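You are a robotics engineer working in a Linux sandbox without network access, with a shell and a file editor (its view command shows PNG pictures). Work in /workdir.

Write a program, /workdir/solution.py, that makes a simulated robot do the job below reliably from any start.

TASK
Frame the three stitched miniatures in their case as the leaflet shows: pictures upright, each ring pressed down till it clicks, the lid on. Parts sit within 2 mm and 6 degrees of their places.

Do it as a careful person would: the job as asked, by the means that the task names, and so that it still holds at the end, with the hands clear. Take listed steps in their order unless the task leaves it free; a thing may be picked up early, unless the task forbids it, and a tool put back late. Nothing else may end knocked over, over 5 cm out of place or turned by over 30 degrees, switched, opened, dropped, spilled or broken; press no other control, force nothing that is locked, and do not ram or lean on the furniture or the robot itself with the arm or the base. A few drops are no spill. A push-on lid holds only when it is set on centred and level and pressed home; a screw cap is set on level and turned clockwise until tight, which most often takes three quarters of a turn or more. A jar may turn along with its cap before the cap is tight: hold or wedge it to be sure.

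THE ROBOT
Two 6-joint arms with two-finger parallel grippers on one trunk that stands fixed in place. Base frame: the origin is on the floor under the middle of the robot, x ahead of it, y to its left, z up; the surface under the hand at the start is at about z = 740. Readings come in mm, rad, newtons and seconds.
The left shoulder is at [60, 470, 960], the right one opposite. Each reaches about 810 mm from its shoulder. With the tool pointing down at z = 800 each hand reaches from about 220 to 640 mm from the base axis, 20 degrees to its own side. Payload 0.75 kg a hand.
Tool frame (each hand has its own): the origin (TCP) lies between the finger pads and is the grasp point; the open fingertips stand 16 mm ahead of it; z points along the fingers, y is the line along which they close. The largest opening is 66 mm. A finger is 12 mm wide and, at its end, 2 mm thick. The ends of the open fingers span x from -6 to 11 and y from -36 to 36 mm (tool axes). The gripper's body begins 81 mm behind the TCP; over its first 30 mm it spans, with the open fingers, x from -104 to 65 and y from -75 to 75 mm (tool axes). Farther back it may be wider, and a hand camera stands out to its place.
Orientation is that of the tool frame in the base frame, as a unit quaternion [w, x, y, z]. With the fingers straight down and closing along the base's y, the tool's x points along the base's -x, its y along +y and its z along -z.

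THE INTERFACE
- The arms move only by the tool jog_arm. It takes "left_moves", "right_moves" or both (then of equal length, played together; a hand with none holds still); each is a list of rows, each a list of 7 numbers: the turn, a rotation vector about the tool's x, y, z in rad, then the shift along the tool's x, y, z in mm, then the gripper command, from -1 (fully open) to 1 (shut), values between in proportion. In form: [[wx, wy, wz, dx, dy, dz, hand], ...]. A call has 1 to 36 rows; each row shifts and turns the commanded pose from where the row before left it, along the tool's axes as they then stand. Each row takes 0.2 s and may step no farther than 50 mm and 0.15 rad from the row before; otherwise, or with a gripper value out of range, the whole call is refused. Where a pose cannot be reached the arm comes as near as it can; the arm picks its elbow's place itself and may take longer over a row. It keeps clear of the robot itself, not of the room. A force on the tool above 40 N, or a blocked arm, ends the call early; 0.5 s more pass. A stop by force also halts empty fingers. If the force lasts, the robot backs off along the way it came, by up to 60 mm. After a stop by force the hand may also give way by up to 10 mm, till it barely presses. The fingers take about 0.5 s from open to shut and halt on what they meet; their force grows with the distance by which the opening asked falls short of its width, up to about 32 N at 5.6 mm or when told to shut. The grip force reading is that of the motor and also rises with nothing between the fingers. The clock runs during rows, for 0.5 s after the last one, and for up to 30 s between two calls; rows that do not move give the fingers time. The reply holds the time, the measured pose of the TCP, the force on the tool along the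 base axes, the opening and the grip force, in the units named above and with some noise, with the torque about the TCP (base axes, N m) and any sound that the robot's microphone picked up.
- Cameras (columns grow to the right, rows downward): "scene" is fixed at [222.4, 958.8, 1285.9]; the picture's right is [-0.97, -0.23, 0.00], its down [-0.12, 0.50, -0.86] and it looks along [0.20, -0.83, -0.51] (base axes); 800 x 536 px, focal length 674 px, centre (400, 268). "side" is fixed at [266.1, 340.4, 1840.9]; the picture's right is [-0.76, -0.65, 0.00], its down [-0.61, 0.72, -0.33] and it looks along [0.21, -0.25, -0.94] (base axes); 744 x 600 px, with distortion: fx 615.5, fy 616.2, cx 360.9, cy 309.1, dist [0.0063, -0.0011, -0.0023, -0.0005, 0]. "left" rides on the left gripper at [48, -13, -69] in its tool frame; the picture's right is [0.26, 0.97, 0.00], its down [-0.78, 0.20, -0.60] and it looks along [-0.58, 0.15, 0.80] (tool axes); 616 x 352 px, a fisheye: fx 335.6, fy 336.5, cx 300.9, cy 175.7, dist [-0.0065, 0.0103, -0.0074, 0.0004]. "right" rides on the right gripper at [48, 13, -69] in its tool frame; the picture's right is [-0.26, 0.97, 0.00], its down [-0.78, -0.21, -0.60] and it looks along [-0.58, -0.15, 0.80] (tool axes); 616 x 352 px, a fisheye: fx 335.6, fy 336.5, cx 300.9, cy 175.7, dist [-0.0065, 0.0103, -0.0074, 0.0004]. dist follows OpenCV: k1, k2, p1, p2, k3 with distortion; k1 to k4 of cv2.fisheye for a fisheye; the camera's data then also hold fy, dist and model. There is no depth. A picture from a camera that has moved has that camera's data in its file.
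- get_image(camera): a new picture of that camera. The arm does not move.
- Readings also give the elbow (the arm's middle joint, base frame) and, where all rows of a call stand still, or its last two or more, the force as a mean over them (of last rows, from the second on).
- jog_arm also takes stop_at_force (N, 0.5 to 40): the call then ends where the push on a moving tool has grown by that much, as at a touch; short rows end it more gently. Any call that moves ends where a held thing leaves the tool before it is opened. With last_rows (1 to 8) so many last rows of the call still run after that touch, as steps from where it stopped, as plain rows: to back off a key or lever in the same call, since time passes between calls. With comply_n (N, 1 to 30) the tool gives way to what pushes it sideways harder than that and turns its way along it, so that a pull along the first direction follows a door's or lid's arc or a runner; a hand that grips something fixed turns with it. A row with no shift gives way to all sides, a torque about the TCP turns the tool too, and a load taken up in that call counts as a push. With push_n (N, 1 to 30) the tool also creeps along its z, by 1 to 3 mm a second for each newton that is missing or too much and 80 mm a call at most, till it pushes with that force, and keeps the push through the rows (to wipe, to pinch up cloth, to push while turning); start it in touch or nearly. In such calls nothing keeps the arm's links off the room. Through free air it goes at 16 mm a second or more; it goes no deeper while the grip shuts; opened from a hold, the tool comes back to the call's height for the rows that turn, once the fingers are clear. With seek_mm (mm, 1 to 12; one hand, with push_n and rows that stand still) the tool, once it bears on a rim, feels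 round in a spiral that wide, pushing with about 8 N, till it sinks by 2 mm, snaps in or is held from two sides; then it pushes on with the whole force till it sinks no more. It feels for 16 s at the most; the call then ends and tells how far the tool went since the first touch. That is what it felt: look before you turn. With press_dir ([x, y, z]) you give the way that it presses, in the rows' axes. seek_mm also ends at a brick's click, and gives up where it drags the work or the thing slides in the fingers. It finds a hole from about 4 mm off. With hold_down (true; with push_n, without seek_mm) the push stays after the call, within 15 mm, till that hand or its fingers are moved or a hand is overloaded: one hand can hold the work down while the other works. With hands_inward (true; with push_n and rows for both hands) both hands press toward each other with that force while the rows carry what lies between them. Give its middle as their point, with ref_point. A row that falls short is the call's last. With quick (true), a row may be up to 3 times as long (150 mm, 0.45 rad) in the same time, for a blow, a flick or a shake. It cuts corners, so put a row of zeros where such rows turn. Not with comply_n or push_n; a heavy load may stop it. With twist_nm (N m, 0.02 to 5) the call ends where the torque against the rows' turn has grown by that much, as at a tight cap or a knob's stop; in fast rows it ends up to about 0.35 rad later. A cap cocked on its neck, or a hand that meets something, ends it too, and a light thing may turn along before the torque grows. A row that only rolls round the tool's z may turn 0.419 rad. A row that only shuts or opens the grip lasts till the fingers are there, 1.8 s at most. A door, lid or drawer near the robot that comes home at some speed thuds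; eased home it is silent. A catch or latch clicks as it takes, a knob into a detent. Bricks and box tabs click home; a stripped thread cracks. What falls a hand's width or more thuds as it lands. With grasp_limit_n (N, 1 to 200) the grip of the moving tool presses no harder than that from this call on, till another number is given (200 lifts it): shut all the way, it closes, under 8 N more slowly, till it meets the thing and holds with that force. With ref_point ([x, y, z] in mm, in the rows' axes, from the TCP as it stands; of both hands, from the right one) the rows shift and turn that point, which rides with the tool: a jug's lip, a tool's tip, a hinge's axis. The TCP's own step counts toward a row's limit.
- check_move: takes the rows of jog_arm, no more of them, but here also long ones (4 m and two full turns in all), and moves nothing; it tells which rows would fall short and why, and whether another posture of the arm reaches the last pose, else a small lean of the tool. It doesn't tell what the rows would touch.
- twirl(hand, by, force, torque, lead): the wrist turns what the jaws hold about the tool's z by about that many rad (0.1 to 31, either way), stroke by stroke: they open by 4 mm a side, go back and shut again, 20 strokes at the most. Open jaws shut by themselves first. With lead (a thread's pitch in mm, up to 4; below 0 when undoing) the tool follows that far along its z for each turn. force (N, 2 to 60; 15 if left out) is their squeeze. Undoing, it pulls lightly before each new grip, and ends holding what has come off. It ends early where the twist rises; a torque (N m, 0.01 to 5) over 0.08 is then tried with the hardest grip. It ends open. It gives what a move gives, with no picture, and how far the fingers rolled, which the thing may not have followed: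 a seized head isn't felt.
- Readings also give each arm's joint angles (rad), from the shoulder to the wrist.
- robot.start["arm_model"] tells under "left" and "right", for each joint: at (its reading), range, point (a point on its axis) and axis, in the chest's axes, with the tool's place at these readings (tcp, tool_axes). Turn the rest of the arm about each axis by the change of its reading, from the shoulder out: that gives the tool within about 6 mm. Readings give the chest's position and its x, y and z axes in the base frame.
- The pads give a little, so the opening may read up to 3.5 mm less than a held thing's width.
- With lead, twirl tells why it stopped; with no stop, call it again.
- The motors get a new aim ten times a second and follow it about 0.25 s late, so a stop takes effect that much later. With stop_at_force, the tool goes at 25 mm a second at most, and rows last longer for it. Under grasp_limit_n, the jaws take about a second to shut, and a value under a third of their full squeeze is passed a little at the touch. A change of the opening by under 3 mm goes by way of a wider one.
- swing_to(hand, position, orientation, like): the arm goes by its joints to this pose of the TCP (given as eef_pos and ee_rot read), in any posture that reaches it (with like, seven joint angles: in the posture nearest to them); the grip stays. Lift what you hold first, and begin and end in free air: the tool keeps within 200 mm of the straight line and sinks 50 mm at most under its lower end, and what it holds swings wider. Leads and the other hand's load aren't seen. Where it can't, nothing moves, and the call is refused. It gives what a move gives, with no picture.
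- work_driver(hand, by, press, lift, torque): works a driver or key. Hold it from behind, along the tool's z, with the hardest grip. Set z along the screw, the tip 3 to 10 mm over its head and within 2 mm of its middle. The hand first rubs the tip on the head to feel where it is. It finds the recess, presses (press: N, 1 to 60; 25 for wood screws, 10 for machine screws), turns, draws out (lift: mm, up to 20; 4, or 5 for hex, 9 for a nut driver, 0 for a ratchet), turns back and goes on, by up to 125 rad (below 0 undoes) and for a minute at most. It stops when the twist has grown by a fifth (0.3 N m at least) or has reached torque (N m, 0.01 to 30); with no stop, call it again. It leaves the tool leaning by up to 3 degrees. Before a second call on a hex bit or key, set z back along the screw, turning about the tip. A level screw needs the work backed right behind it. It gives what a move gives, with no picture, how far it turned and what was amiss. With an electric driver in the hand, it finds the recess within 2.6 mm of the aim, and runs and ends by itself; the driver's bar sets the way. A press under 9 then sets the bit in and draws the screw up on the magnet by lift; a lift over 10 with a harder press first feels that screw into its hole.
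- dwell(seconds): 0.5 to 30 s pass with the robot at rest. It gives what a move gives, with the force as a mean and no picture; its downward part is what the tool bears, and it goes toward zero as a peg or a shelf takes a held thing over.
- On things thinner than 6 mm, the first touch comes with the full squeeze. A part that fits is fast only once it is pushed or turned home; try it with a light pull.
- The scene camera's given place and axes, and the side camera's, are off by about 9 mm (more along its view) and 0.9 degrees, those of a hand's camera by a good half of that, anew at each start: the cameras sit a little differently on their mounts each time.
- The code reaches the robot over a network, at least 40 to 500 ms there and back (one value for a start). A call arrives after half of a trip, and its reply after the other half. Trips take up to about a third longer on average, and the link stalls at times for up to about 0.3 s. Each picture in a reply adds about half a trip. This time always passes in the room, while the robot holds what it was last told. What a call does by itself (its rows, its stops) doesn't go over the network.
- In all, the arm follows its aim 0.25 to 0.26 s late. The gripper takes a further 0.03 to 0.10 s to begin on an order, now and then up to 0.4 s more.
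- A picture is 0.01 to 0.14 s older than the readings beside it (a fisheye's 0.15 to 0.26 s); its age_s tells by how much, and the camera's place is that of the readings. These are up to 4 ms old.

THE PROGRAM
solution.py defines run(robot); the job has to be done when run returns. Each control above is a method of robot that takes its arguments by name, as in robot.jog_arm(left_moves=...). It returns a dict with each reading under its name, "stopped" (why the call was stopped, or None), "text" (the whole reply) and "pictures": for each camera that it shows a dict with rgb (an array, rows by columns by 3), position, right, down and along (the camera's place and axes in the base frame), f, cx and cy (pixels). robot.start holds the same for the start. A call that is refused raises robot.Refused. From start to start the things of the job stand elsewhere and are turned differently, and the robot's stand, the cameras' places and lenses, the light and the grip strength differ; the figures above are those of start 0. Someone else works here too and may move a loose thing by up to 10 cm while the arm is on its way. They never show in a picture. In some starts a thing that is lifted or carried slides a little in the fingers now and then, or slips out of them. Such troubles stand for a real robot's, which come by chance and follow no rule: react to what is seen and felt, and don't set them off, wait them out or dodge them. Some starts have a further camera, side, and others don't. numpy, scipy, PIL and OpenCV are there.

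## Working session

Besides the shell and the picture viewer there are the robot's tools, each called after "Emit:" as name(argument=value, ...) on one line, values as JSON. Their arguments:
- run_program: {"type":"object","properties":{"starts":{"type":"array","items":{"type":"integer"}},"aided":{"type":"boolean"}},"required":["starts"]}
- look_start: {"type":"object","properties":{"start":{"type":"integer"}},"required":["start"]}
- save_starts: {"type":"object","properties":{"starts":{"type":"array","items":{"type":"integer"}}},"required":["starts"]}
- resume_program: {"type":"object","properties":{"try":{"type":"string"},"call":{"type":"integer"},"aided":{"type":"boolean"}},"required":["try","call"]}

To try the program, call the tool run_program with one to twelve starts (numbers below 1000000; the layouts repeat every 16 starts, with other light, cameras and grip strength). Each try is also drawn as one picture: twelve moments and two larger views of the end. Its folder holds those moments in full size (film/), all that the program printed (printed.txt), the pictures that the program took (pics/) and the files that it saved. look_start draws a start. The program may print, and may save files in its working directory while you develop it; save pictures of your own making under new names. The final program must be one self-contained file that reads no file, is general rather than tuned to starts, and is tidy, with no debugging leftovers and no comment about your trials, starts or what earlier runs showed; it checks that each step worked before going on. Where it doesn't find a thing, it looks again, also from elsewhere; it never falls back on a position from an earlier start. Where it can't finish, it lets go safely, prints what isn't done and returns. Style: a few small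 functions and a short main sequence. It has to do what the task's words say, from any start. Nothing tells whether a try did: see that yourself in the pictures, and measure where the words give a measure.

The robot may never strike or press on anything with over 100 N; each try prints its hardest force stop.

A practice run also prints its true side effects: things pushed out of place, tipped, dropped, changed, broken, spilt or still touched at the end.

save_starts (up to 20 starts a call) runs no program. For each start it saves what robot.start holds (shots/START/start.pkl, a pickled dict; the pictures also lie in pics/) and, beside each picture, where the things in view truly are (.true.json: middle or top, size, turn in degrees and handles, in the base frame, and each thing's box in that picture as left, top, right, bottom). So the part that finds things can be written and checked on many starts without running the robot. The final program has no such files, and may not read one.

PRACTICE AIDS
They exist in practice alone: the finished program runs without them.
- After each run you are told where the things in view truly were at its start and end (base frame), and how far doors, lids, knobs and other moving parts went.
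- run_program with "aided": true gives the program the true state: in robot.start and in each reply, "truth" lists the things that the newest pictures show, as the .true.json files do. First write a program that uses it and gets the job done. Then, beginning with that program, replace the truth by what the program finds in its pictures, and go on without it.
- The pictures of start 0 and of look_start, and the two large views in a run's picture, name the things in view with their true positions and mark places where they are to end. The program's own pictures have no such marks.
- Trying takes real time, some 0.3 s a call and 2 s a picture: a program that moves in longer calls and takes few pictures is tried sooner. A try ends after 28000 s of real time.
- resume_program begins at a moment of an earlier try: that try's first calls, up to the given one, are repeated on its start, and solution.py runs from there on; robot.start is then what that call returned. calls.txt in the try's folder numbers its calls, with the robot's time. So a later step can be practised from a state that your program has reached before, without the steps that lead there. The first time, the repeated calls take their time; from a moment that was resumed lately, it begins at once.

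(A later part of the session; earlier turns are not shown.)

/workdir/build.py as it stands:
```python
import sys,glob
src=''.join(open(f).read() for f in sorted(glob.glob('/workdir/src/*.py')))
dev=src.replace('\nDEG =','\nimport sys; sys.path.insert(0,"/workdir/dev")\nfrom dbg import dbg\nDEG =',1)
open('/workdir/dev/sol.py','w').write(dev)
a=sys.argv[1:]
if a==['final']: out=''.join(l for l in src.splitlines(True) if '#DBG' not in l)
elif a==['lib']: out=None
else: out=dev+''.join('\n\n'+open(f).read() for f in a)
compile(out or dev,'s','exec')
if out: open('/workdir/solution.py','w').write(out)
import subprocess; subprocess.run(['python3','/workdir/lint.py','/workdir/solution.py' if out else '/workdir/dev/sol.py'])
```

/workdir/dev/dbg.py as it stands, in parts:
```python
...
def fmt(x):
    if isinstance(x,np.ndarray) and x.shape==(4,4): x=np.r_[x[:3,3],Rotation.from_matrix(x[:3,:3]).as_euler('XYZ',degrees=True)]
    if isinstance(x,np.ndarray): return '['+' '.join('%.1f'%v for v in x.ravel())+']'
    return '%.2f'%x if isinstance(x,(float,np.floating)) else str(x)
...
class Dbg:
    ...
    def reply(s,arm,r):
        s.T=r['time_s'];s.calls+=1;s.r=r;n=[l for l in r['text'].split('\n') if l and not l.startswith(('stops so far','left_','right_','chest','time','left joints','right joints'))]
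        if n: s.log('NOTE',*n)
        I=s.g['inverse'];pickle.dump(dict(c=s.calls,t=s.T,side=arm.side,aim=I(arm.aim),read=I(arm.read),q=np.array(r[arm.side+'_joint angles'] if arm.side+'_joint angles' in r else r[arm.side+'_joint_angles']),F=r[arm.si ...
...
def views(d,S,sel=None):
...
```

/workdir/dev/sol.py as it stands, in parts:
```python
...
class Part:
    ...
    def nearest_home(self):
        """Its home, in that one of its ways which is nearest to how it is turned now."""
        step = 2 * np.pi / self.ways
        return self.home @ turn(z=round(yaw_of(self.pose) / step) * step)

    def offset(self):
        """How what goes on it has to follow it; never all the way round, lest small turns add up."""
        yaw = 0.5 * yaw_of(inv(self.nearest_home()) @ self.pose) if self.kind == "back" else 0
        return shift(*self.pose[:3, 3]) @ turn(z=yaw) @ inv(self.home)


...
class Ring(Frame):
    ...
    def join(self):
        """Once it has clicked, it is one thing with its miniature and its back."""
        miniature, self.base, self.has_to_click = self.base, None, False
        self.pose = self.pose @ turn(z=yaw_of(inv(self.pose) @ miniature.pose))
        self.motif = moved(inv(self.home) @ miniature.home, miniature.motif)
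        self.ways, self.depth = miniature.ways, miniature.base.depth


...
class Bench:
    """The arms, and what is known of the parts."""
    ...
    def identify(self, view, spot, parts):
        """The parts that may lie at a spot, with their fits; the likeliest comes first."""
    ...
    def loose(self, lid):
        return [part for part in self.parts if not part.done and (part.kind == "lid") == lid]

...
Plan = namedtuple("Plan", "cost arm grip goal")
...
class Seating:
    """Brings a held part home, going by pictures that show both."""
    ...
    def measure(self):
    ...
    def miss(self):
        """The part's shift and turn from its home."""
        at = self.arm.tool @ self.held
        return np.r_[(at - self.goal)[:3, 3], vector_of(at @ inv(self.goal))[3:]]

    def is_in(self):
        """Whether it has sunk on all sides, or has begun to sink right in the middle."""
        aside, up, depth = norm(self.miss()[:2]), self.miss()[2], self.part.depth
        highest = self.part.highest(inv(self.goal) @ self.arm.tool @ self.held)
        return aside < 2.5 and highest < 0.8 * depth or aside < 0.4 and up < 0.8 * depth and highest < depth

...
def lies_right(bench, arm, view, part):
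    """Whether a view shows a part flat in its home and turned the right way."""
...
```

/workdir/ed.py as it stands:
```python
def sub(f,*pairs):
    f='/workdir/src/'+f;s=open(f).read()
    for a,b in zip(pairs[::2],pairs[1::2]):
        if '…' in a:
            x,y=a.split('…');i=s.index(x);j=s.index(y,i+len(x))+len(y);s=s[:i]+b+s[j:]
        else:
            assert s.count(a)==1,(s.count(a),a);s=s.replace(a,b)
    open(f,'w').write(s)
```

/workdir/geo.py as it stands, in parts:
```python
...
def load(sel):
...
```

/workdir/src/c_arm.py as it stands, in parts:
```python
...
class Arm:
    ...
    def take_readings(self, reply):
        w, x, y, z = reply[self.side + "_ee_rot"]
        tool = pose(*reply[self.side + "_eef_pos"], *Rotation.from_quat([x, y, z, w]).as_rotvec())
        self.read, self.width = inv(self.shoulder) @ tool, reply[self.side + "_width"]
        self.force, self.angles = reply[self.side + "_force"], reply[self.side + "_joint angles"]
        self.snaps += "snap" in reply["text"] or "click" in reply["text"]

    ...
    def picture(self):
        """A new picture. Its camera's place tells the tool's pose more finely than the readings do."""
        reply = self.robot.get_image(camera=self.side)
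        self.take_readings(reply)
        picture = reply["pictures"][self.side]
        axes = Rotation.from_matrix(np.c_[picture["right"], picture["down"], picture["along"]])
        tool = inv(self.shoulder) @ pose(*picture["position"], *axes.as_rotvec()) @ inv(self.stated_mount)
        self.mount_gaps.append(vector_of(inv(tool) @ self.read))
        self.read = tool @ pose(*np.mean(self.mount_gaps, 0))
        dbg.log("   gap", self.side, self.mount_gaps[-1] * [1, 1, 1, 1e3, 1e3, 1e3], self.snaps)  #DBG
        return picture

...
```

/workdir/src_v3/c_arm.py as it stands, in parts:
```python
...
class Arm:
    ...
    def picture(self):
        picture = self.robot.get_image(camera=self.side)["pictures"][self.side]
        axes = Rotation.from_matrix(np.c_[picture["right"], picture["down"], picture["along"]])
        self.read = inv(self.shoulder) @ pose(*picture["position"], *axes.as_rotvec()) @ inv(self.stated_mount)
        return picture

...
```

Emit:
run_program(starts=[0,1,2,3,6,8,10,15,14,21,29,44], aided=true)

```text
start 0: the program crashed; ended at 10 s after 5 calls; force stops 0; side effects: none; picture: runs/021_start0/film.png
truly, at the start (base frame, mm): oval frame back middle [384.0, 430.0, 753.0], turned -49.0 degrees; posy miniature middle [518.0, 520.0, 746.0], turned -6.0 degrees; square frame back middle [586.0, 344.0, 753.0], turned 0.0 degrees; sampler miniature middle [465.0, 406.0, 755.0], turned 14.0 degrees; round frame back middle [640.0, 207.0, 753.0], turned 107.0 degrees; moon miniature middle [665.0, 320.0, 755.0], turned -108.0 degrees; case lid middle [574.0, -290.0, 773.0], turned -174.0 degrees; oval frame ring middle [391.0, -325.0, 750.0], turned 30.0 degrees; square frame ring middle [392.0, 59.0, 753.0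], turned 15.0 degrees; round frame ring middle [666.0, -182.0, 753.0], turned -4.0 degrees; miniature case middle [500.0, 80.0, 758.0], turned -90.0 degrees; teal project board middle [540.0, 80.0, 747.0], turned -90.0 degrees
truly, at the end (base frame, mm): oval frame back middle [384.0, 430.0, 753.0], turned -49.0 degrees; posy miniature middle [518.0, 520.0, 746.0], turned -6.0 degrees; square frame back middle [586.0, 344.0, 753.0], turned 0.0 degrees; sampler miniature middle [465.0, 406.0, 755.0], turned 14.0 degrees; round frame back middle [640.0, 207.0, 753.0], turned 107.0 degrees; moon miniature middle [665.0, 320.0, 755.0], turned -108.0 degrees; case lid middle [574.0, -290.0, 773.0], turned -174.0 degrees; oval frame ring middle [391.0, -325.0, 750.0], turned 30.0 degrees; square frame ring middle [392.0, 59.0, 753.0], turned 15.0 degrees; round frame ring middle [666.0, -182.0, 753.0], turned -4.0 degrees
Traceback (most recent call last):
  File "solution.py", line 1298, in run
    calibrate(arm)
    ~~~~~~~~~^^^^^
  File "solution.py", line 776, in calibrate
    arm.learn_mount()
    ~~~~~~~~~~~~~~~^^
  File "solution.py", line 704, in learn_mount
    view = View(self.picture(), self.stated_mount)
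                ~~~~~~~~~~~~^^
  File "solution.py", line 683, in picture
    self.take_readings(reply)
    ~~~~~~~~~~~~~~~~~~^^^^^^^
  File "solution.py", line 561, in take_readings
    w, x, y, z = reply[self.side + "_ee_rot"]
                 ~~~~~^^^^^^^^^^^^^^^^^^^^^^^
KeyError: 'left_ee_rot'

start 1: the program crashed; ended at 9 s after 5 calls; force stops 0; side effects: none; picture: runs/021_start1/film.png
truly, at the start (base frame, mm): oval frame back middle [414.0, 342.0, 749.0], turned -97.0 degrees; posy miniature middle [387.0, 112.0, 755.0], turned 36.0 degrees; square frame back middle [636.0, 146.0, 753.0], turned -89.0 degrees; sampler miniature middle [559.0, 156.0, 755.0], turned -161.0 degrees; round frame back middle [628.0, 239.0, 753.0], turned -23.0 degrees; moon miniature middle [486.0, 174.0, 755.0], turned -3.0 degrees; case lid middle [575.0, -345.0, 773.0], turned 81.0 degrees; oval frame ring middle [452.0, -516.0, 744.0], turned 150.0 degrees; square frame ring middle [388.0, 18.0, 753.0], turned -60.0 degrees; round frame ring middle [431.0, -352.0, 753.0], turned -161.0 degrees; miniature case middle [500.0, -70.0, 758.0], turned -90.0 degrees; teal project board middle [540.0, -70.0, 747.0], turned -90.0 degrees
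truly, at the end (base frame, mm): oval frame back middle [414.0, 342.0, 749.0], turned -97.0 degrees; posy miniature middle [387.0, 112.0, 755.0], turned 36.0 degrees; square frame back middle [636.0, 146.0, 753.0], turned -89.0 degrees; sampler miniature middle [559.0, 156.0, 755.0], turned -161.0 degrees; round frame back middle [628.0, 239.0, 753.0], turned -23.0 degrees; moon miniature middle [486.0, 174.0, 755.0], turned -3.0 degrees; case lid middle [575.0, -345.0, 773.0], turned 81.0 degrees; oval frame ring middle [452.0, -516.0, 744.0], turned 150.0 degrees; square frame ring middle [388.0, 18.0, 753.0], turned -60.0 degrees; round frame ring middle [431.0, -352.0, 753.0], turned -161.0 degrees
Traceback (most recent call last):
  File "solution.py", line 1298, in run
    calibrate(arm)
    ~~~~~~~~~^^^^^
  File "solution.py", line 776, in calibrate
    arm.learn_mount()
    ~~~~~~~~~~~~~~~^^
  File "solution.py", line 704, in learn_mount
    view = View(self.picture(), self.stated_mount)
                ~~~~~~~~~~~~^^
  File "solution.py", line 683, in picture
    self.take_readings(reply)
    ~~~~~~~~~~~~~~~~~~^^^^^^^
  File "solution.py", line 561, in take_readings
    w, x, y, z = reply[self.side + "_ee_rot"]
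                 ~~~~~^^^^^^^^^^^^^^^^^^^^^^^
KeyError: 'left_ee_rot'

start 2: the program crashed; ended at 11 s after 5 calls; force stops 0; side effects: none; picture: runs/021_start2/film.png
truly, at the start (base frame, mm): oval frame back middle [591.0, 75.0, 753.0], turned 127.0 degrees; posy miniature middle [584.0, -167.0, 755.0], turned 16.0 degrees; square frame back middle [382.0, -10.0, 753.0], turned -3.0 degrees; sampler miniature middle [405.0, -144.0, 755.0], turned 109.0 degrees; round frame back middle [526.0, 293.0, 749.0], turned 43.0 degrees; moon miniature middle [415.0, 155.0, 755.0], turned 68.0 degrees; case lid middle [574.0, -409.0, 773.0], turned 88.0 degrees; oval frame ring middle [430.0, -523.0, 750.0], turned -53.0 degrees; square frame ring middle [369.0, -278.0, 751.0], turned 21.0 degrees; round frame ring middle [475.0, -442.0, 753.0], turned 9.0 degrees; miniature case middle [500.0, -120.0, 758.0], turned -90.0 degrees; teal project board middle [540.0, -120.0, 747.0], turned -90.0 degrees
truly, at the end (base frame, mm): oval frame back middle [591.0, 75.0, 753.0], turned 127.0 degrees; posy miniature middle [584.0, -167.0, 755.0], turned 16.0 degrees; square frame back middle [382.0, -10.0, 753.0], turned -3.0 degrees; sampler miniature middle [405.0, -144.0, 755.0], turned 109.0 degrees; round frame back middle [526.0, 293.0, 749.0], turned 43.0 degrees; moon miniature middle [415.0, 155.0, 755.0], turned 68.0 degrees; case lid middle [574.0, -409.0, 773.0], turned 88.0 degrees; oval frame ring middle [430.0, -523.0, 750.0], turned -53.0 degrees; square frame ring middle [369.0, -278.0, 751.0], turned 21.0 degrees; round frame ring middle [475.0, -442.0, 753.0], turned 9.0 degrees; miniature case middle [500.0, -120.0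, 758.0], turned -90.0 degrees
Traceback (most recent call last):
  File "solution.py", line 1298, in run
    calibrate(arm)
    ~~~~~~~~~^^^^^
  File "solution.py", line 776, in calibrate
    arm.learn_mount()
    ~~~~~~~~~~~~~~~^^
  File "solution.py", line 704, in learn_mount
    view = View(self.picture(), self.stated_mount)
                ~~~~~~~~~~~~^^
  File "solution.py", line 683, in picture
    self.take_readings(reply)
    ~~~~~~~~~~~~~~~~~~^^^^^^^
  File "solution.py", line 561, in take_readings
    w, x, y, z = reply[self.side + "_ee_rot"]
                 ~~~~~^^^^^^^^^^^^^^^^^^^^^^^
KeyError: 'left_ee_rot'

start 3: the program crashed; ended at 10 s after 5 calls; force stops 0; side effects: none; picture: runs/021_start3/film.png
truly, at the start (base frame, mm): oval frame back middle [620.0, 123.0, 753.0], turned 34.0 degrees; posy miniature middle [595.0, 375.0, 755.0], turned -138.0 degrees; square frame back middle [629.0, 263.0, 753.0], turned 58.0 degrees; sampler miniature middle [378.0, 369.0, 755.0], turned -8.0 degrees; round frame back middle [361.0, 296.0, 750.0], turned -152.0 degrees; moon miniature middle [606.0, 514.0, 746.0], turned -44.0 degrees; case lid middle [582.0, -272.0, 773.0], turned -178.0 degrees; oval frame ring middle [374.0, -72.0, 753.0], turned 164.0 degrees; square frame ring middle [400.0, 92.0, 753.0], turned -119.0 degrees; round frame ring middle [605.0, 28.0, 753.0], turned -118.0 degrees; miniature case middle [500.0, 80.0, 758.0], turned -90.0 degrees; teal project board middle [540.0, 80.0, 747.0], turned -90.0 degrees
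truly, at the end (base frame, mm): oval frame back middle [620.0, 123.0, 753.0], turned 34.0 degrees; posy miniature middle [595.0, 375.0, 755.0], turned -138.0 degrees; square frame back middle [629.0, 263.0, 753.0], turned 58.0 degrees; sampler miniature middle [378.0, 369.0, 755.0], turned -8.0 degrees; round frame back middle [361.0, 296.0, 750.0], turned -152.0 degrees; moon miniature middle [606.0, 514.0, 746.0], turned -44.0 degrees; case lid middle [582.0, -272.0, 773.0], turned -178.0 degrees; oval frame ring middle [374.0, -72.0, 753.0], turned 164.0 degrees; square frame ring middle [400.0, 92.0, 753.0], turned -119.0 degrees; round frame ring middle [605.0, 28.0, 753.0], turned -118.0 degrees
Traceback (most recent call last):
  File "solution.py", line 1298, in run
    calibrate(arm)
    ~~~~~~~~~^^^^^
  File "solution.py", line 776, in calibrate
    arm.learn_mount()
    ~~~~~~~~~~~~~~~^^
  File "solution.py", line 704, in learn_mount
    view = View(self.picture(), self.stated_mount)
                ~~~~~~~~~~~~^^
  File "solution.py", line 683, in picture
    self.take_readings(reply)
    ~~~~~~~~~~~~~~~~~~^^^^^^^
  File "solution.py", line 561, in take_readings
    w, x, y, z = reply[self.side + "_ee_rot"]
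                 ~~~~~^^^^^^^^^^^^^^^^^^^^^^^
KeyError: 'left_ee_rot'

start 6: the program crashed; ended at 10 s after 5 calls; force stops 0; side effects: none; picture: runs/021_start6/film.png
truly, at the start (base frame, mm): oval frame back middle [645.0, 112.0, 753.0], turned 52.0 degrees; posy miniature middle [607.0, 188.0, 755.0], turned -94.0 degrees; square frame back middle [374.0, 149.0, 753.0], turned 177.0 degrees; sampler miniature middle [372.0, 9.0, 755.0], turned -115.0 degrees; round frame back middle [367.0, 338.0, 751.0], turned 27.0 degrees; moon miniature middle [650.0, 266.0, 755.0], turned 7.0 degrees; case lid middle [629.0, -327.0, 773.0], turned 179.0 degrees; oval frame ring middle [394.0, -413.0, 751.0], turned 124.0 degrees; square frame ring middle [393.0, -175.0, 753.0], turned 35.0 degrees; round frame ring middle [431.0, -251.0, 753.0], turned 2.0 degrees; miniature case middle [500.0, -20.0, 758.0], turned -90.0 degrees; teal project board middle [540.0, -20.0, 747.0], turned -90.0 degrees
truly, at the end (base frame, mm): oval frame back middle [645.0, 112.0, 753.0], turned 52.0 degrees; posy miniature middle [607.0, 188.0, 755.0], turned -94.0 degrees; square frame back middle [374.0, 149.0, 753.0], turned 177.0 degrees; sampler miniature middle [372.0, 9.0, 755.0], turned -115.0 degrees; round frame back middle [367.0, 338.0, 751.0], turned 27.0 degrees; moon miniature middle [650.0, 266.0, 755.0], turned 7.0 degrees; case lid middle [629.0, -327.0, 773.0], turned 179.0 degrees; oval frame ring middle [394.0, -413.0, 751.0], turned 124.0 degrees; square frame ring middle [393.0, -175.0, 753.0], turned 35.0 degrees; round frame ring middle [431.0, -251.0, 753.0], turned 2.0 degrees
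Traceback (most recent call last):
  File "solution.py", line 1298, in run
    calibrate(arm)
    ~~~~~~~~~^^^^^
  File "solution.py", line 776, in calibrate
    arm.learn_mount()
    ~~~~~~~~~~~~~~~^^
  File "solution.py", line 704, in learn_mount
    view = View(self.picture(), self.stated_mount)
                ~~~~~~~~~~~~^^
  File "solution.py", line 683, in picture
    self.take_readings(reply)
    ~~~~~~~~~~~~~~~~~~^^^^^^^
  File "solution.py", line 561, in take_readings
    w, x, y, z = reply[self.side + "_ee_rot"]
                 ~~~~~^^^^^^^^^^^^^^^^^^^^^^^
KeyError: 'left_ee_rot'

start 8: the program crashed; ended at 9 s after 5 calls; force stops 0; side effects: none; picture: runs/021_start8/film.png
truly, at the start (base frame, mm): oval frame back middle [370.0, 174.0, 751.0], turned 178.0 degrees; posy miniature middle [620.0, 408.0, 755.0], turned -54.0 degrees; square frame back middle [549.0, 310.0, 753.0], turned 140.0 degrees; sampler miniature middle [418.0, 242.0, 755.0], turned 107.0 degrees; round frame back middle [663.0, 130.0, 753.0], turned -136.0 degrees; moon miniature middle [402.0, 419.0, 755.0], turned 61.0 degrees; case lid middle [636.0, -245.0, 773.0], turned 36.0 degrees; oval frame ring middle [426.0, -255.0, 753.0], turned -114.0 degrees; square frame ring middle [367.0, 43.0, 751.0], turned -116.0 degrees; round frame ring middle [602.0, -93.0, 753.0], turned -62.0 degrees; miniature case middle [500.0, 80.0, 758.0], turned -90.0 degrees; teal project board middle [540.0, 80.0, 747.0], turned -90.0 degrees
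truly, at the end (base frame, mm): oval frame back middle [370.0, 174.0, 751.0], turned 178.0 degrees; posy miniature middle [620.0, 408.0, 755.0], turned -54.0 degrees; square frame back middle [549.0, 310.0, 753.0], turned 140.0 degrees; sampler miniature middle [418.0, 242.0, 755.0], turned 107.0 degrees; round frame back middle [663.0, 130.0, 753.0], turned -136.0 degrees; moon miniature middle [402.0, 419.0, 755.0], turned 61.0 degrees; case lid middle [636.0, -245.0, 773.0], turned 36.0 degrees; oval frame ring middle [426.0, -255.0, 753.0], turned -114.0 degrees; square frame ring middle [367.0, 43.0, 751.0], turned -116.0 degrees; round frame ring middle [602.0, -93.0, 753.0], turned -62.0 degrees
Traceback (most recent call last):
  File "solution.py", line 1298, in run
    calibrate(arm)
    ~~~~~~~~~^^^^^
  File "solution.py", line 776, in calibrate
    arm.learn_mount()
    ~~~~~~~~~~~~~~~^^
  File "solution.py", line 704, in learn_mount
    view = View(self.picture(), self.stated_mount)
                ~~~~~~~~~~~~^^
  File "solution.py", line 683, in picture
    self.take_readings(reply)
    ~~~~~~~~~~~~~~~~~~^^^^^^^
  File "solution.py", line 561, in take_readings
    w, x, y, z = reply[self.side + "_ee_rot"]
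                 ~~~~~^^^^^^^^^^^^^^^^^^^^^^^
KeyError: 'left_ee_rot'

start 10: the program crashed; ended at 10 s after 5 calls; force stops 0; side effects: none; picture: runs/021_start10/film.png
truly, at the start (base frame, mm): oval frame back middle [574.0, 246.0, 753.0], turned -78.0 degrees; posy miniature middle [372.0, 103.0, 755.0], turned 109.0 degrees; square frame back middle [512.0, 140.0, 753.0], turned -111.0 degrees; sampler miniature middle [639.0, 182.0, 755.0], turned -81.0 degrees; round frame back middle [310.0, 405.0, 744.0], turned 136.0 degrees; moon miniature middle [403.0, 217.0, 755.0], turned 102.0 degrees; case lid middle [570.0, -275.0, 773.0], turned -90.0 degrees; oval frame ring middle [414.0, -419.0, 751.0], turned -174.0 degrees; square frame ring middle [385.0, -119.0, 753.0], turned -95.0 degrees; round frame ring middle [406.0, -212.0, 753.0], turned 5.0 degrees; miniature case middle [500.0, -20.0, 758.0], turned -90.0 degrees; teal project board middle [540.0, -20.0, 747.0], turned -90.0 degrees
truly, at the end (base frame, mm): oval frame back middle [574.0, 246.0, 753.0], turned -78.0 degrees; posy miniature middle [372.0, 103.0, 755.0], turned 109.0 degrees; square frame back middle [512.0, 140.0, 753.0], turned -111.0 degrees; sampler miniature middle [639.0, 182.0, 755.0], turned -81.0 degrees; round frame back middle [310.0, 405.0, 744.0], turned 136.0 degrees; moon miniature middle [403.0, 217.0, 755.0], turned 102.0 degrees; case lid middle [570.0, -275.0, 773.0], turned -90.0 degrees; oval frame ring middle [414.0, -419.0, 751.0], turned -174.0 degrees; square frame ring middle [385.0, -119.0, 753.0], turned -95.0 degrees; round frame ring middle [406.0, -212.0, 753.0], turned 5.0 degrees
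Traceback (most recent call last):
  File "solution.py", line 1298, in run
    calibrate(arm)
    ~~~~~~~~~^^^^^
  File "solution.py", line 776, in calibrate
    arm.learn_mount()
    ~~~~~~~~~~~~~~~^^
  File "solution.py", line 704, in learn_mount
    view = View(self.picture(), self.stated_mount)
                ~~~~~~~~~~~~^^
  File "solution.py", line 683, in picture
    self.take_readings(reply)
    ~~~~~~~~~~~~~~~~~~^^^^^^^
  File "solution.py", line 561, in take_readings
    w, x, y, z = reply[self.side + "_ee_rot"]
                 ~~~~~^^^^^^^^^^^^^^^^^^^^^^^
KeyError: 'left_ee_rot'

start 15: the program crashed; ended at 9 s after 5 calls; force stops 0; side effects: none; picture: runs/021_start15/film.png
truly, at the start (base frame, mm): oval frame back middle [649.0, 151.0, 753.0], turned -64.0 degrees; posy miniature middle [411.0, 382.0, 746.0], turned 32.0 degrees; square frame back middle [594.0, 302.0, 753.0], turned 168.0 degrees; sampler miniature middle [503.0, 101.0, 755.0], turned 179.0 degrees; round frame back middle [426.0, 92.0, 753.0], turned -80.0 degrees; moon miniature middle [582.0, 63.0, 755.0], turned 1.0 degrees; case lid middle [583.0, -396.0, 773.0], turned -85.0 degrees; oval frame ring middle [432.0, -251.0, 753.0], turned -116.0 degrees; square frame ring middle [360.0, -134.0, 750.0], turned 127.0 degrees; round frame ring middle [669.0, -115.0, 753.0], turned -148.0 degrees; miniature case middle [500.0, -70.0, 758.0], turned -90.0 degrees; teal project board middle [540.0, -70.0, 747.0], turned -90.0 degrees
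truly, at the end (base frame, mm): oval frame back middle [649.0, 151.0, 753.0], turned -64.0 degrees; posy miniature middle [411.0, 382.0, 746.0], turned 32.0 degrees; square frame back middle [594.0, 302.0, 753.0], turned 168.0 degrees; sampler miniature middle [503.0, 101.0, 755.0], turned 179.0 degrees; round frame back middle [426.0, 92.0, 753.0], turned -80.0 degrees; moon miniature middle [582.0, 63.0, 755.0], turned 1.0 degrees; case lid middle [583.0, -396.0, 773.0], turned -85.0 degrees; oval frame ring middle [432.0, -251.0, 753.0], turned -116.0 degrees; square frame ring middle [360.0, -134.0, 750.0], turned 127.0 degrees; round frame ring middle [669.0, -115.0, 753.0], turned -148.0 degrees
Traceback (most recent call last):
  File "solution.py", line 1298, in run
    calibrate(arm)
    ~~~~~~~~~^^^^^
  File "solution.py", line 776, in calibrate
    arm.learn_mount()
    ~~~~~~~~~~~~~~~^^
  File "solution.py", line 704, in learn_mount
    view = View(self.picture(), self.stated_mount)
                ~~~~~~~~~~~~^^
  File "solution.py", line 683, in picture
    self.take_readings(reply)
    ~~~~~~~~~~~~~~~~~~^^^^^^^
  File "solution.py", line 561, in take_readings
    w, x, y, z = reply[self.side + "_ee_rot"]
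                 ~~~~~^^^^^^^^^^^^^^^^^^^^^^^
KeyError: 'left_ee_rot'

start 14: the program crashed; ended at 10 s after 5 calls; force stops 0; side effects: none; picture: runs/021_start14/film.png
truly, at the start (base frame, mm): oval frame back middle [663.0, -187.0, 753.0], turned -91.0 degrees; posy miniature middle [601.0, -233.0, 755.0], turned -178.0 degrees; square frame back middle [633.0, 313.0, 744.0], turned -83.0 degrees; sampler miniature middle [398.0, 165.0, 755.0], turned -60.0 degrees; round frame back middle [368.0, 248.0, 751.0], turned -61.0 degrees; moon miniature middle [649.0, 47.0, 755.0], turned -13.0 degrees; case lid middle [388.0, -104.0, 773.0], turned 91.0 degrees; oval frame ring middle [393.0, -289.0, 753.0], turned -173.0 degrees; square frame ring middle [666.0, -320.0, 753.0], turned 105.0 degrees; round frame ring middle [419.0, -524.0, 750.0], turned 32.0 degrees; miniature case middle [500.0, -120.0, 758.0], turned -90.0 degrees; teal project board middle [540.0, -120.0, 747.0], turned -90.0 degrees
truly, at the end (base frame, mm): oval frame back middle [663.0, -187.0, 753.0], turned -91.0 degrees; posy miniature middle [601.0, -233.0, 755.0], turned -178.0 degrees; square frame back middle [633.0, 313.0, 744.0], turned -83.0 degrees; sampler miniature middle [398.0, 165.0, 755.0], turned -60.0 degrees; round frame back middle [368.0, 248.0, 751.0], turned -61.0 degrees; moon miniature middle [649.0, 47.0, 755.0], turned -13.0 degrees; case lid middle [388.0, -104.0, 773.0], turned 91.0 degrees; oval frame ring middle [393.0, -289.0, 753.0], turned -173.0 degrees; square frame ring middle [666.0, -320.0, 753.0], turned 105.0 degrees; round frame ring middle [419.0, -524.0, 750.0], turned 32.0 degrees; miniature case middle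 [500.0, -120.0, 758.0], turned -90.0 degrees
Traceback (most recent call last):
  File "solution.py", line 1298, in run
    calibrate(arm)
    ~~~~~~~~~^^^^^
  File "solution.py", line 776, in calibrate
    arm.learn_mount()
    ~~~~~~~~~~~~~~~^^
  File "solution.py", line 704, in learn_mount
    view = View(self.picture(), self.stated_mount)
                ~~~~~~~~~~~~^^
  File "solution.py", line 683, in picture
    self.take_readings(reply)
    ~~~~~~~~~~~~~~~~~~^^^^^^^
  File "solution.py", line 561, in take_readings
    w, x, y, z = reply[self.side + "_ee_rot"]
                 ~~~~~^^^^^^^^^^^^^^^^^^^^^^^
KeyError: 'left_ee_rot'

start 21: the program crashed; ended at 10 s after 5 calls; force stops 0; side effects: none; picture: runs/021_start21/film.png
truly, at the start (base frame, mm): oval frame back middle [373.0, 312.0, 752.0], turned 174.0 degrees; posy miniature middle [591.0, 10.0, 755.0], turned -144.0 degrees; square frame back middle [631.0, 354.0, 753.0], turned -14.0 degrees; sampler miniature middle [649.0, 280.0, 755.0], turned -104.0 degrees; round frame back middle [473.0, 299.0, 753.0], turned 143.0 degrees; moon miniature middle [538.0, 429.0, 753.0], turned 116.0 degrees; case lid middle [570.0, -225.0, 773.0], turned -90.0 degrees; oval frame ring middle [666.0, -126.0, 753.0], turned -105.0 degrees; square frame ring middle [371.0, -50.0, 752.0], turned 149.0 degrees; round frame ring middle [464.0, -379.0, 749.0], turned 30.0 degrees; miniature case middle [500.0, 30.0, 758.0], turned -90.0 degrees; teal project board middle [540.0, 30.0, 747.0], turned -90.0 degrees
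truly, at the end (base frame, mm): oval frame back middle [373.0, 312.0, 752.0], turned 174.0 degrees; posy miniature middle [591.0, 10.0, 755.0], turned -144.0 degrees; square frame back middle [631.0, 354.0, 753.0], turned -14.0 degrees; sampler miniature middle [649.0, 280.0, 755.0], turned -104.0 degrees; round frame back middle [473.0, 299.0, 753.0], turned 143.0 degrees; moon miniature middle [538.0, 429.0, 753.0], turned 116.0 degrees; case lid middle [570.0, -225.0, 773.0], turned -90.0 degrees; oval frame ring middle [666.0, -126.0, 753.0], turned -105.0 degrees; square frame ring middle [371.0, -50.0, 752.0], turned 149.0 degrees; round frame ring middle [464.0, -379.0, 749.0], turned 30.0 degrees
Traceback (most recent call last):
  File "solution.py", line 1298, in run
    calibrate(arm)
    ~~~~~~~~~^^^^^
  File "solution.py", line 776, in calibrate
    arm.learn_mount()
    ~~~~~~~~~~~~~~~^^
  File "solution.py", line 704, in learn_mount
    view = View(self.picture(), self.stated_mount)
                ~~~~~~~~~~~~^^
  File "solution.py", line 683, in picture
    self.take_readings(reply)
    ~~~~~~~~~~~~~~~~~~^^^^^^^
  File "solution.py", line 561, in take_readings
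    w, x, y, z = reply[self.side + "_ee_rot"]
                 ~~~~~^^^^^^^^^^^^^^^^^^^^^^^
KeyError: 'left_ee_rot'

start 29: the program crashed; ended at 10 s after 5 calls; force stops 0; side effects: none; picture: runs/021_start29/film.png
truly, at the start (base frame, mm): oval frame back middle [371.0, 263.0, 752.0], turned 99.0 degrees; posy miniature middle [627.0, 50.0, 755.0], turned 6.0 degrees; square frame back middle [563.0, 262.0, 753.0], turned 159.0 degrees; sampler miniature middle [567.0, 341.0, 755.0], turned 133.0 degrees; round frame back middle [642.0, 244.0, 753.0], turned -177.0 degrees; moon miniature middle [384.0, 366.0, 755.0], turned -121.0 degrees; case lid middle [591.0, -320.0, 773.0], turned -96.0 degrees; oval frame ring middle [486.0, -387.0, 753.0], turned 88.0 degrees; square frame ring middle [362.0, -324.0, 750.0], turned -158.0 degrees; round frame ring middle [623.0, -109.0, 753.0], turned -136.0 degrees; miniature case middle [500.0, -20.0, 758.0], turned -90.0 degrees; teal project board middle [540.0, -20.0, 747.0], turned -90.0 degrees
truly, at the end (base frame, mm): oval frame back middle [371.0, 263.0, 752.0], turned 99.0 degrees; posy miniature middle [627.0, 50.0, 755.0], turned 6.0 degrees; square frame back middle [563.0, 262.0, 753.0], turned 159.0 degrees; sampler miniature middle [567.0, 341.0, 755.0], turned 133.0 degrees; round frame back middle [642.0, 244.0, 753.0], turned -177.0 degrees; moon miniature middle [384.0, 366.0, 755.0], turned -121.0 degrees; case lid middle [591.0, -320.0, 773.0], turned -96.0 degrees; oval frame ring middle [486.0, -387.0, 753.0], turned 88.0 degrees; square frame ring middle [362.0, -324.0, 750.0], turned -158.0 degrees; round frame ring middle [623.0, -109.0, 753.0], turned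 -136.0 degrees
Traceback (most recent call last):
  File "solution.py", line 1298, in run
    calibrate(arm)
    ~~~~~~~~~^^^^^
  File "solution.py", line 776, in calibrate
    arm.learn_mount()
    ~~~~~~~~~~~~~~~^^
  File "solution.py", line 704, in learn_mount
    view = View(self.picture(), self.stated_mount)
                ~~~~~~~~~~~~^^
  File "solution.py", line 683, in picture
    self.take_readings(reply)
    ~~~~~~~~~~~~~~~~~~^^^^^^^
  File "solution.py", line 561, in take_readings
    w, x, y, z = reply[self.side + "_ee_rot"]
                 ~~~~~^^^^^^^^^^^^^^^^^^^^^^^
KeyError: 'left_ee_rot'

start 44: the program crashed; ended at 11 s after 5 calls; force stops 0; side effects: none; picture: runs/021_start44/film.png
truly, at the start (base frame, mm): oval frame back middle [459.0, 374.0, 752.0], turned -142.0 degrees; posy miniature middle [462.0, 196.0, 755.0], turned -78.0 degrees; square frame back middle [536.0, 142.0, 753.0], turned -150.0 degrees; sampler miniature middle [371.0, 329.0, 754.0], turned -4.0 degrees; round frame back middle [620.0, 88.0, 753.0], turned -119.0 degrees; moon miniature middle [657.0, 417.0, 746.0], turned 89.0 degrees; case lid middle [597.0, -263.0, 773.0], turned -115.0 degrees; oval frame ring middle [425.0, -349.0, 753.0], turned -177.0 degrees; square frame ring middle [382.0, -83.0, 753.0], turned -47.0 degrees; round frame ring middle [632.0, -57.0, 753.0], turned 102.0 degrees; miniature case middle [500.0, -20.0, 758.0], turned -90.0 degrees; teal project board middle [540.0, -20.0, 747.0], turned -90.0 degrees
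truly, at the end (base frame, mm): oval frame back middle [459.0, 374.0, 752.0], turned -142.0 degrees; posy miniature middle [462.0, 196.0, 755.0], turned -78.0 degrees; square frame back middle [536.0, 142.0, 753.0], turned -150.0 degrees; sampler miniature middle [371.0, 329.0, 754.0], turned -4.0 degrees; round frame back middle [620.0, 88.0, 753.0], turned -119.0 degrees; moon miniature middle [657.0, 417.0, 746.0], turned 89.0 degrees; case lid middle [597.0, -263.0, 773.0], turned -115.0 degrees; oval frame ring middle [425.0, -349.0, 753.0], turned -177.0 degrees; square frame ring middle [382.0, -83.0, 753.0], turned -47.0 degrees; round frame ring middle [632.0, -57.0, 753.0], turned 102.0 degrees
Traceback (most recent call last):
  File "solution.py", line 1298, in run
    calibrate(arm)
    ~~~~~~~~~^^^^^
  File "solution.py", line 776, in calibrate
    arm.learn_mount()
    ~~~~~~~~~~~~~~~^^
  File "solution.py", line 704, in learn_mount
    view = View(self.picture(), self.stated_mount)
                ~~~~~~~~~~~~^^
  File "solution.py", line 683, in picture
    self.take_readings(reply)
    ~~~~~~~~~~~~~~~~~~^^^^^^^
  File "solution.py", line 561, in take_readings
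    w, x, y, z = reply[self.side + "_ee_rot"]
                 ~~~~~^^^^^^^^^^^^^^^^^^^^^^^
KeyError: 'left_ee_rot'
```

```bash
cd /workdir; cat > t.py <<'E'
from ed import sub
sub('c_arm.py','''        reply = self.robot.get_image(camera=self.side)
        self.take_readings(reply)
        picture = reply["pictures"][self.side]
''','''        picture = self.robot.get_image(camera=self.side)["pictures"][self.side]
''','np.mean(self.mount_gaps, 0)','np.median(self.mount_gaps, 0)')
E
python3 t.py; python3 build.py
cat > t.py <<'E'
# offline smoke test of the changed paths on stored views
exec(open('/workdir/hdr.py').read())
class R:
    start=pickle.load(open('shots/12/start.pkl','rb'))
    def get_image(s,camera): return dict(pictures=s.start['pictures'])
b=Bench(R());a=b.arms[0];a.picture();a.picture();print(a.mount_gaps)
V={v.id:v for v in views('runs/020_start12',S,(127,128,129,130,131,133,134))}
for p in b.parts[:6]: p.pose,p.done=p.home,True
p=b.parts[6]
class A:
    width=50;force=[0,0,0]
    def look(s): return s.v
def at(i): A.v=V[i];A.tool=V[i].x['tool'];return A()
arm=at(127);p.pose=V[127].x['tags'][0][3]
s=Seating(b,Plan(0,arm,None,p.nearest_home()),p)
for i in (127,128,129,130): at(i);s.measure();print(fmt(s.miss()*[1,1,1,57,57,57]),s.is_in())
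p.join()
for i in (131,133,134): print(lies_right(b,at(i),V[i],p),fmt(p.pose))
print([(f.score,q.name) for f,q in b.identify(V[133],p.home[:3,3]+[0,0,6],b.loose(False))])
print(fmt(b.parts[0].offset()))
E
python3 t.py
```

```text
undefined set() unused {'_'}
[array([ 0.03, -0.42, -0.2 , -0.  ,  0.  ,  0.  ]), array([ 0.03, -0.42, -0.2 , -0.  ,  0.  ,  0.  ])]
[1.3 3.0 18.2 0.3 0.2 1.7] False
[0.3 -0.0 10.1 -0.3 -0.3 0.4] False
[-0.4 -0.2 6.8 -0.5 -0.2 0.5] True
[0.2 -1.0 -0.4 -0.5 -0.7 1.4] True
True [-0.8 68.0 22.9 -0.0 -0.1 0.7]
True [-0.7 68.2 22.9 -0.0 0.0 0.3]
True [-0.8 68.1 23.0 -0.0 -0.0 0.4]
[(np.float64(0.6517620072485193), 'oval ring'), (np.float64(0.501969811141036), 'round ring')]
[0.0 0.0 0.0 -0.0 0.0 0.0]
```

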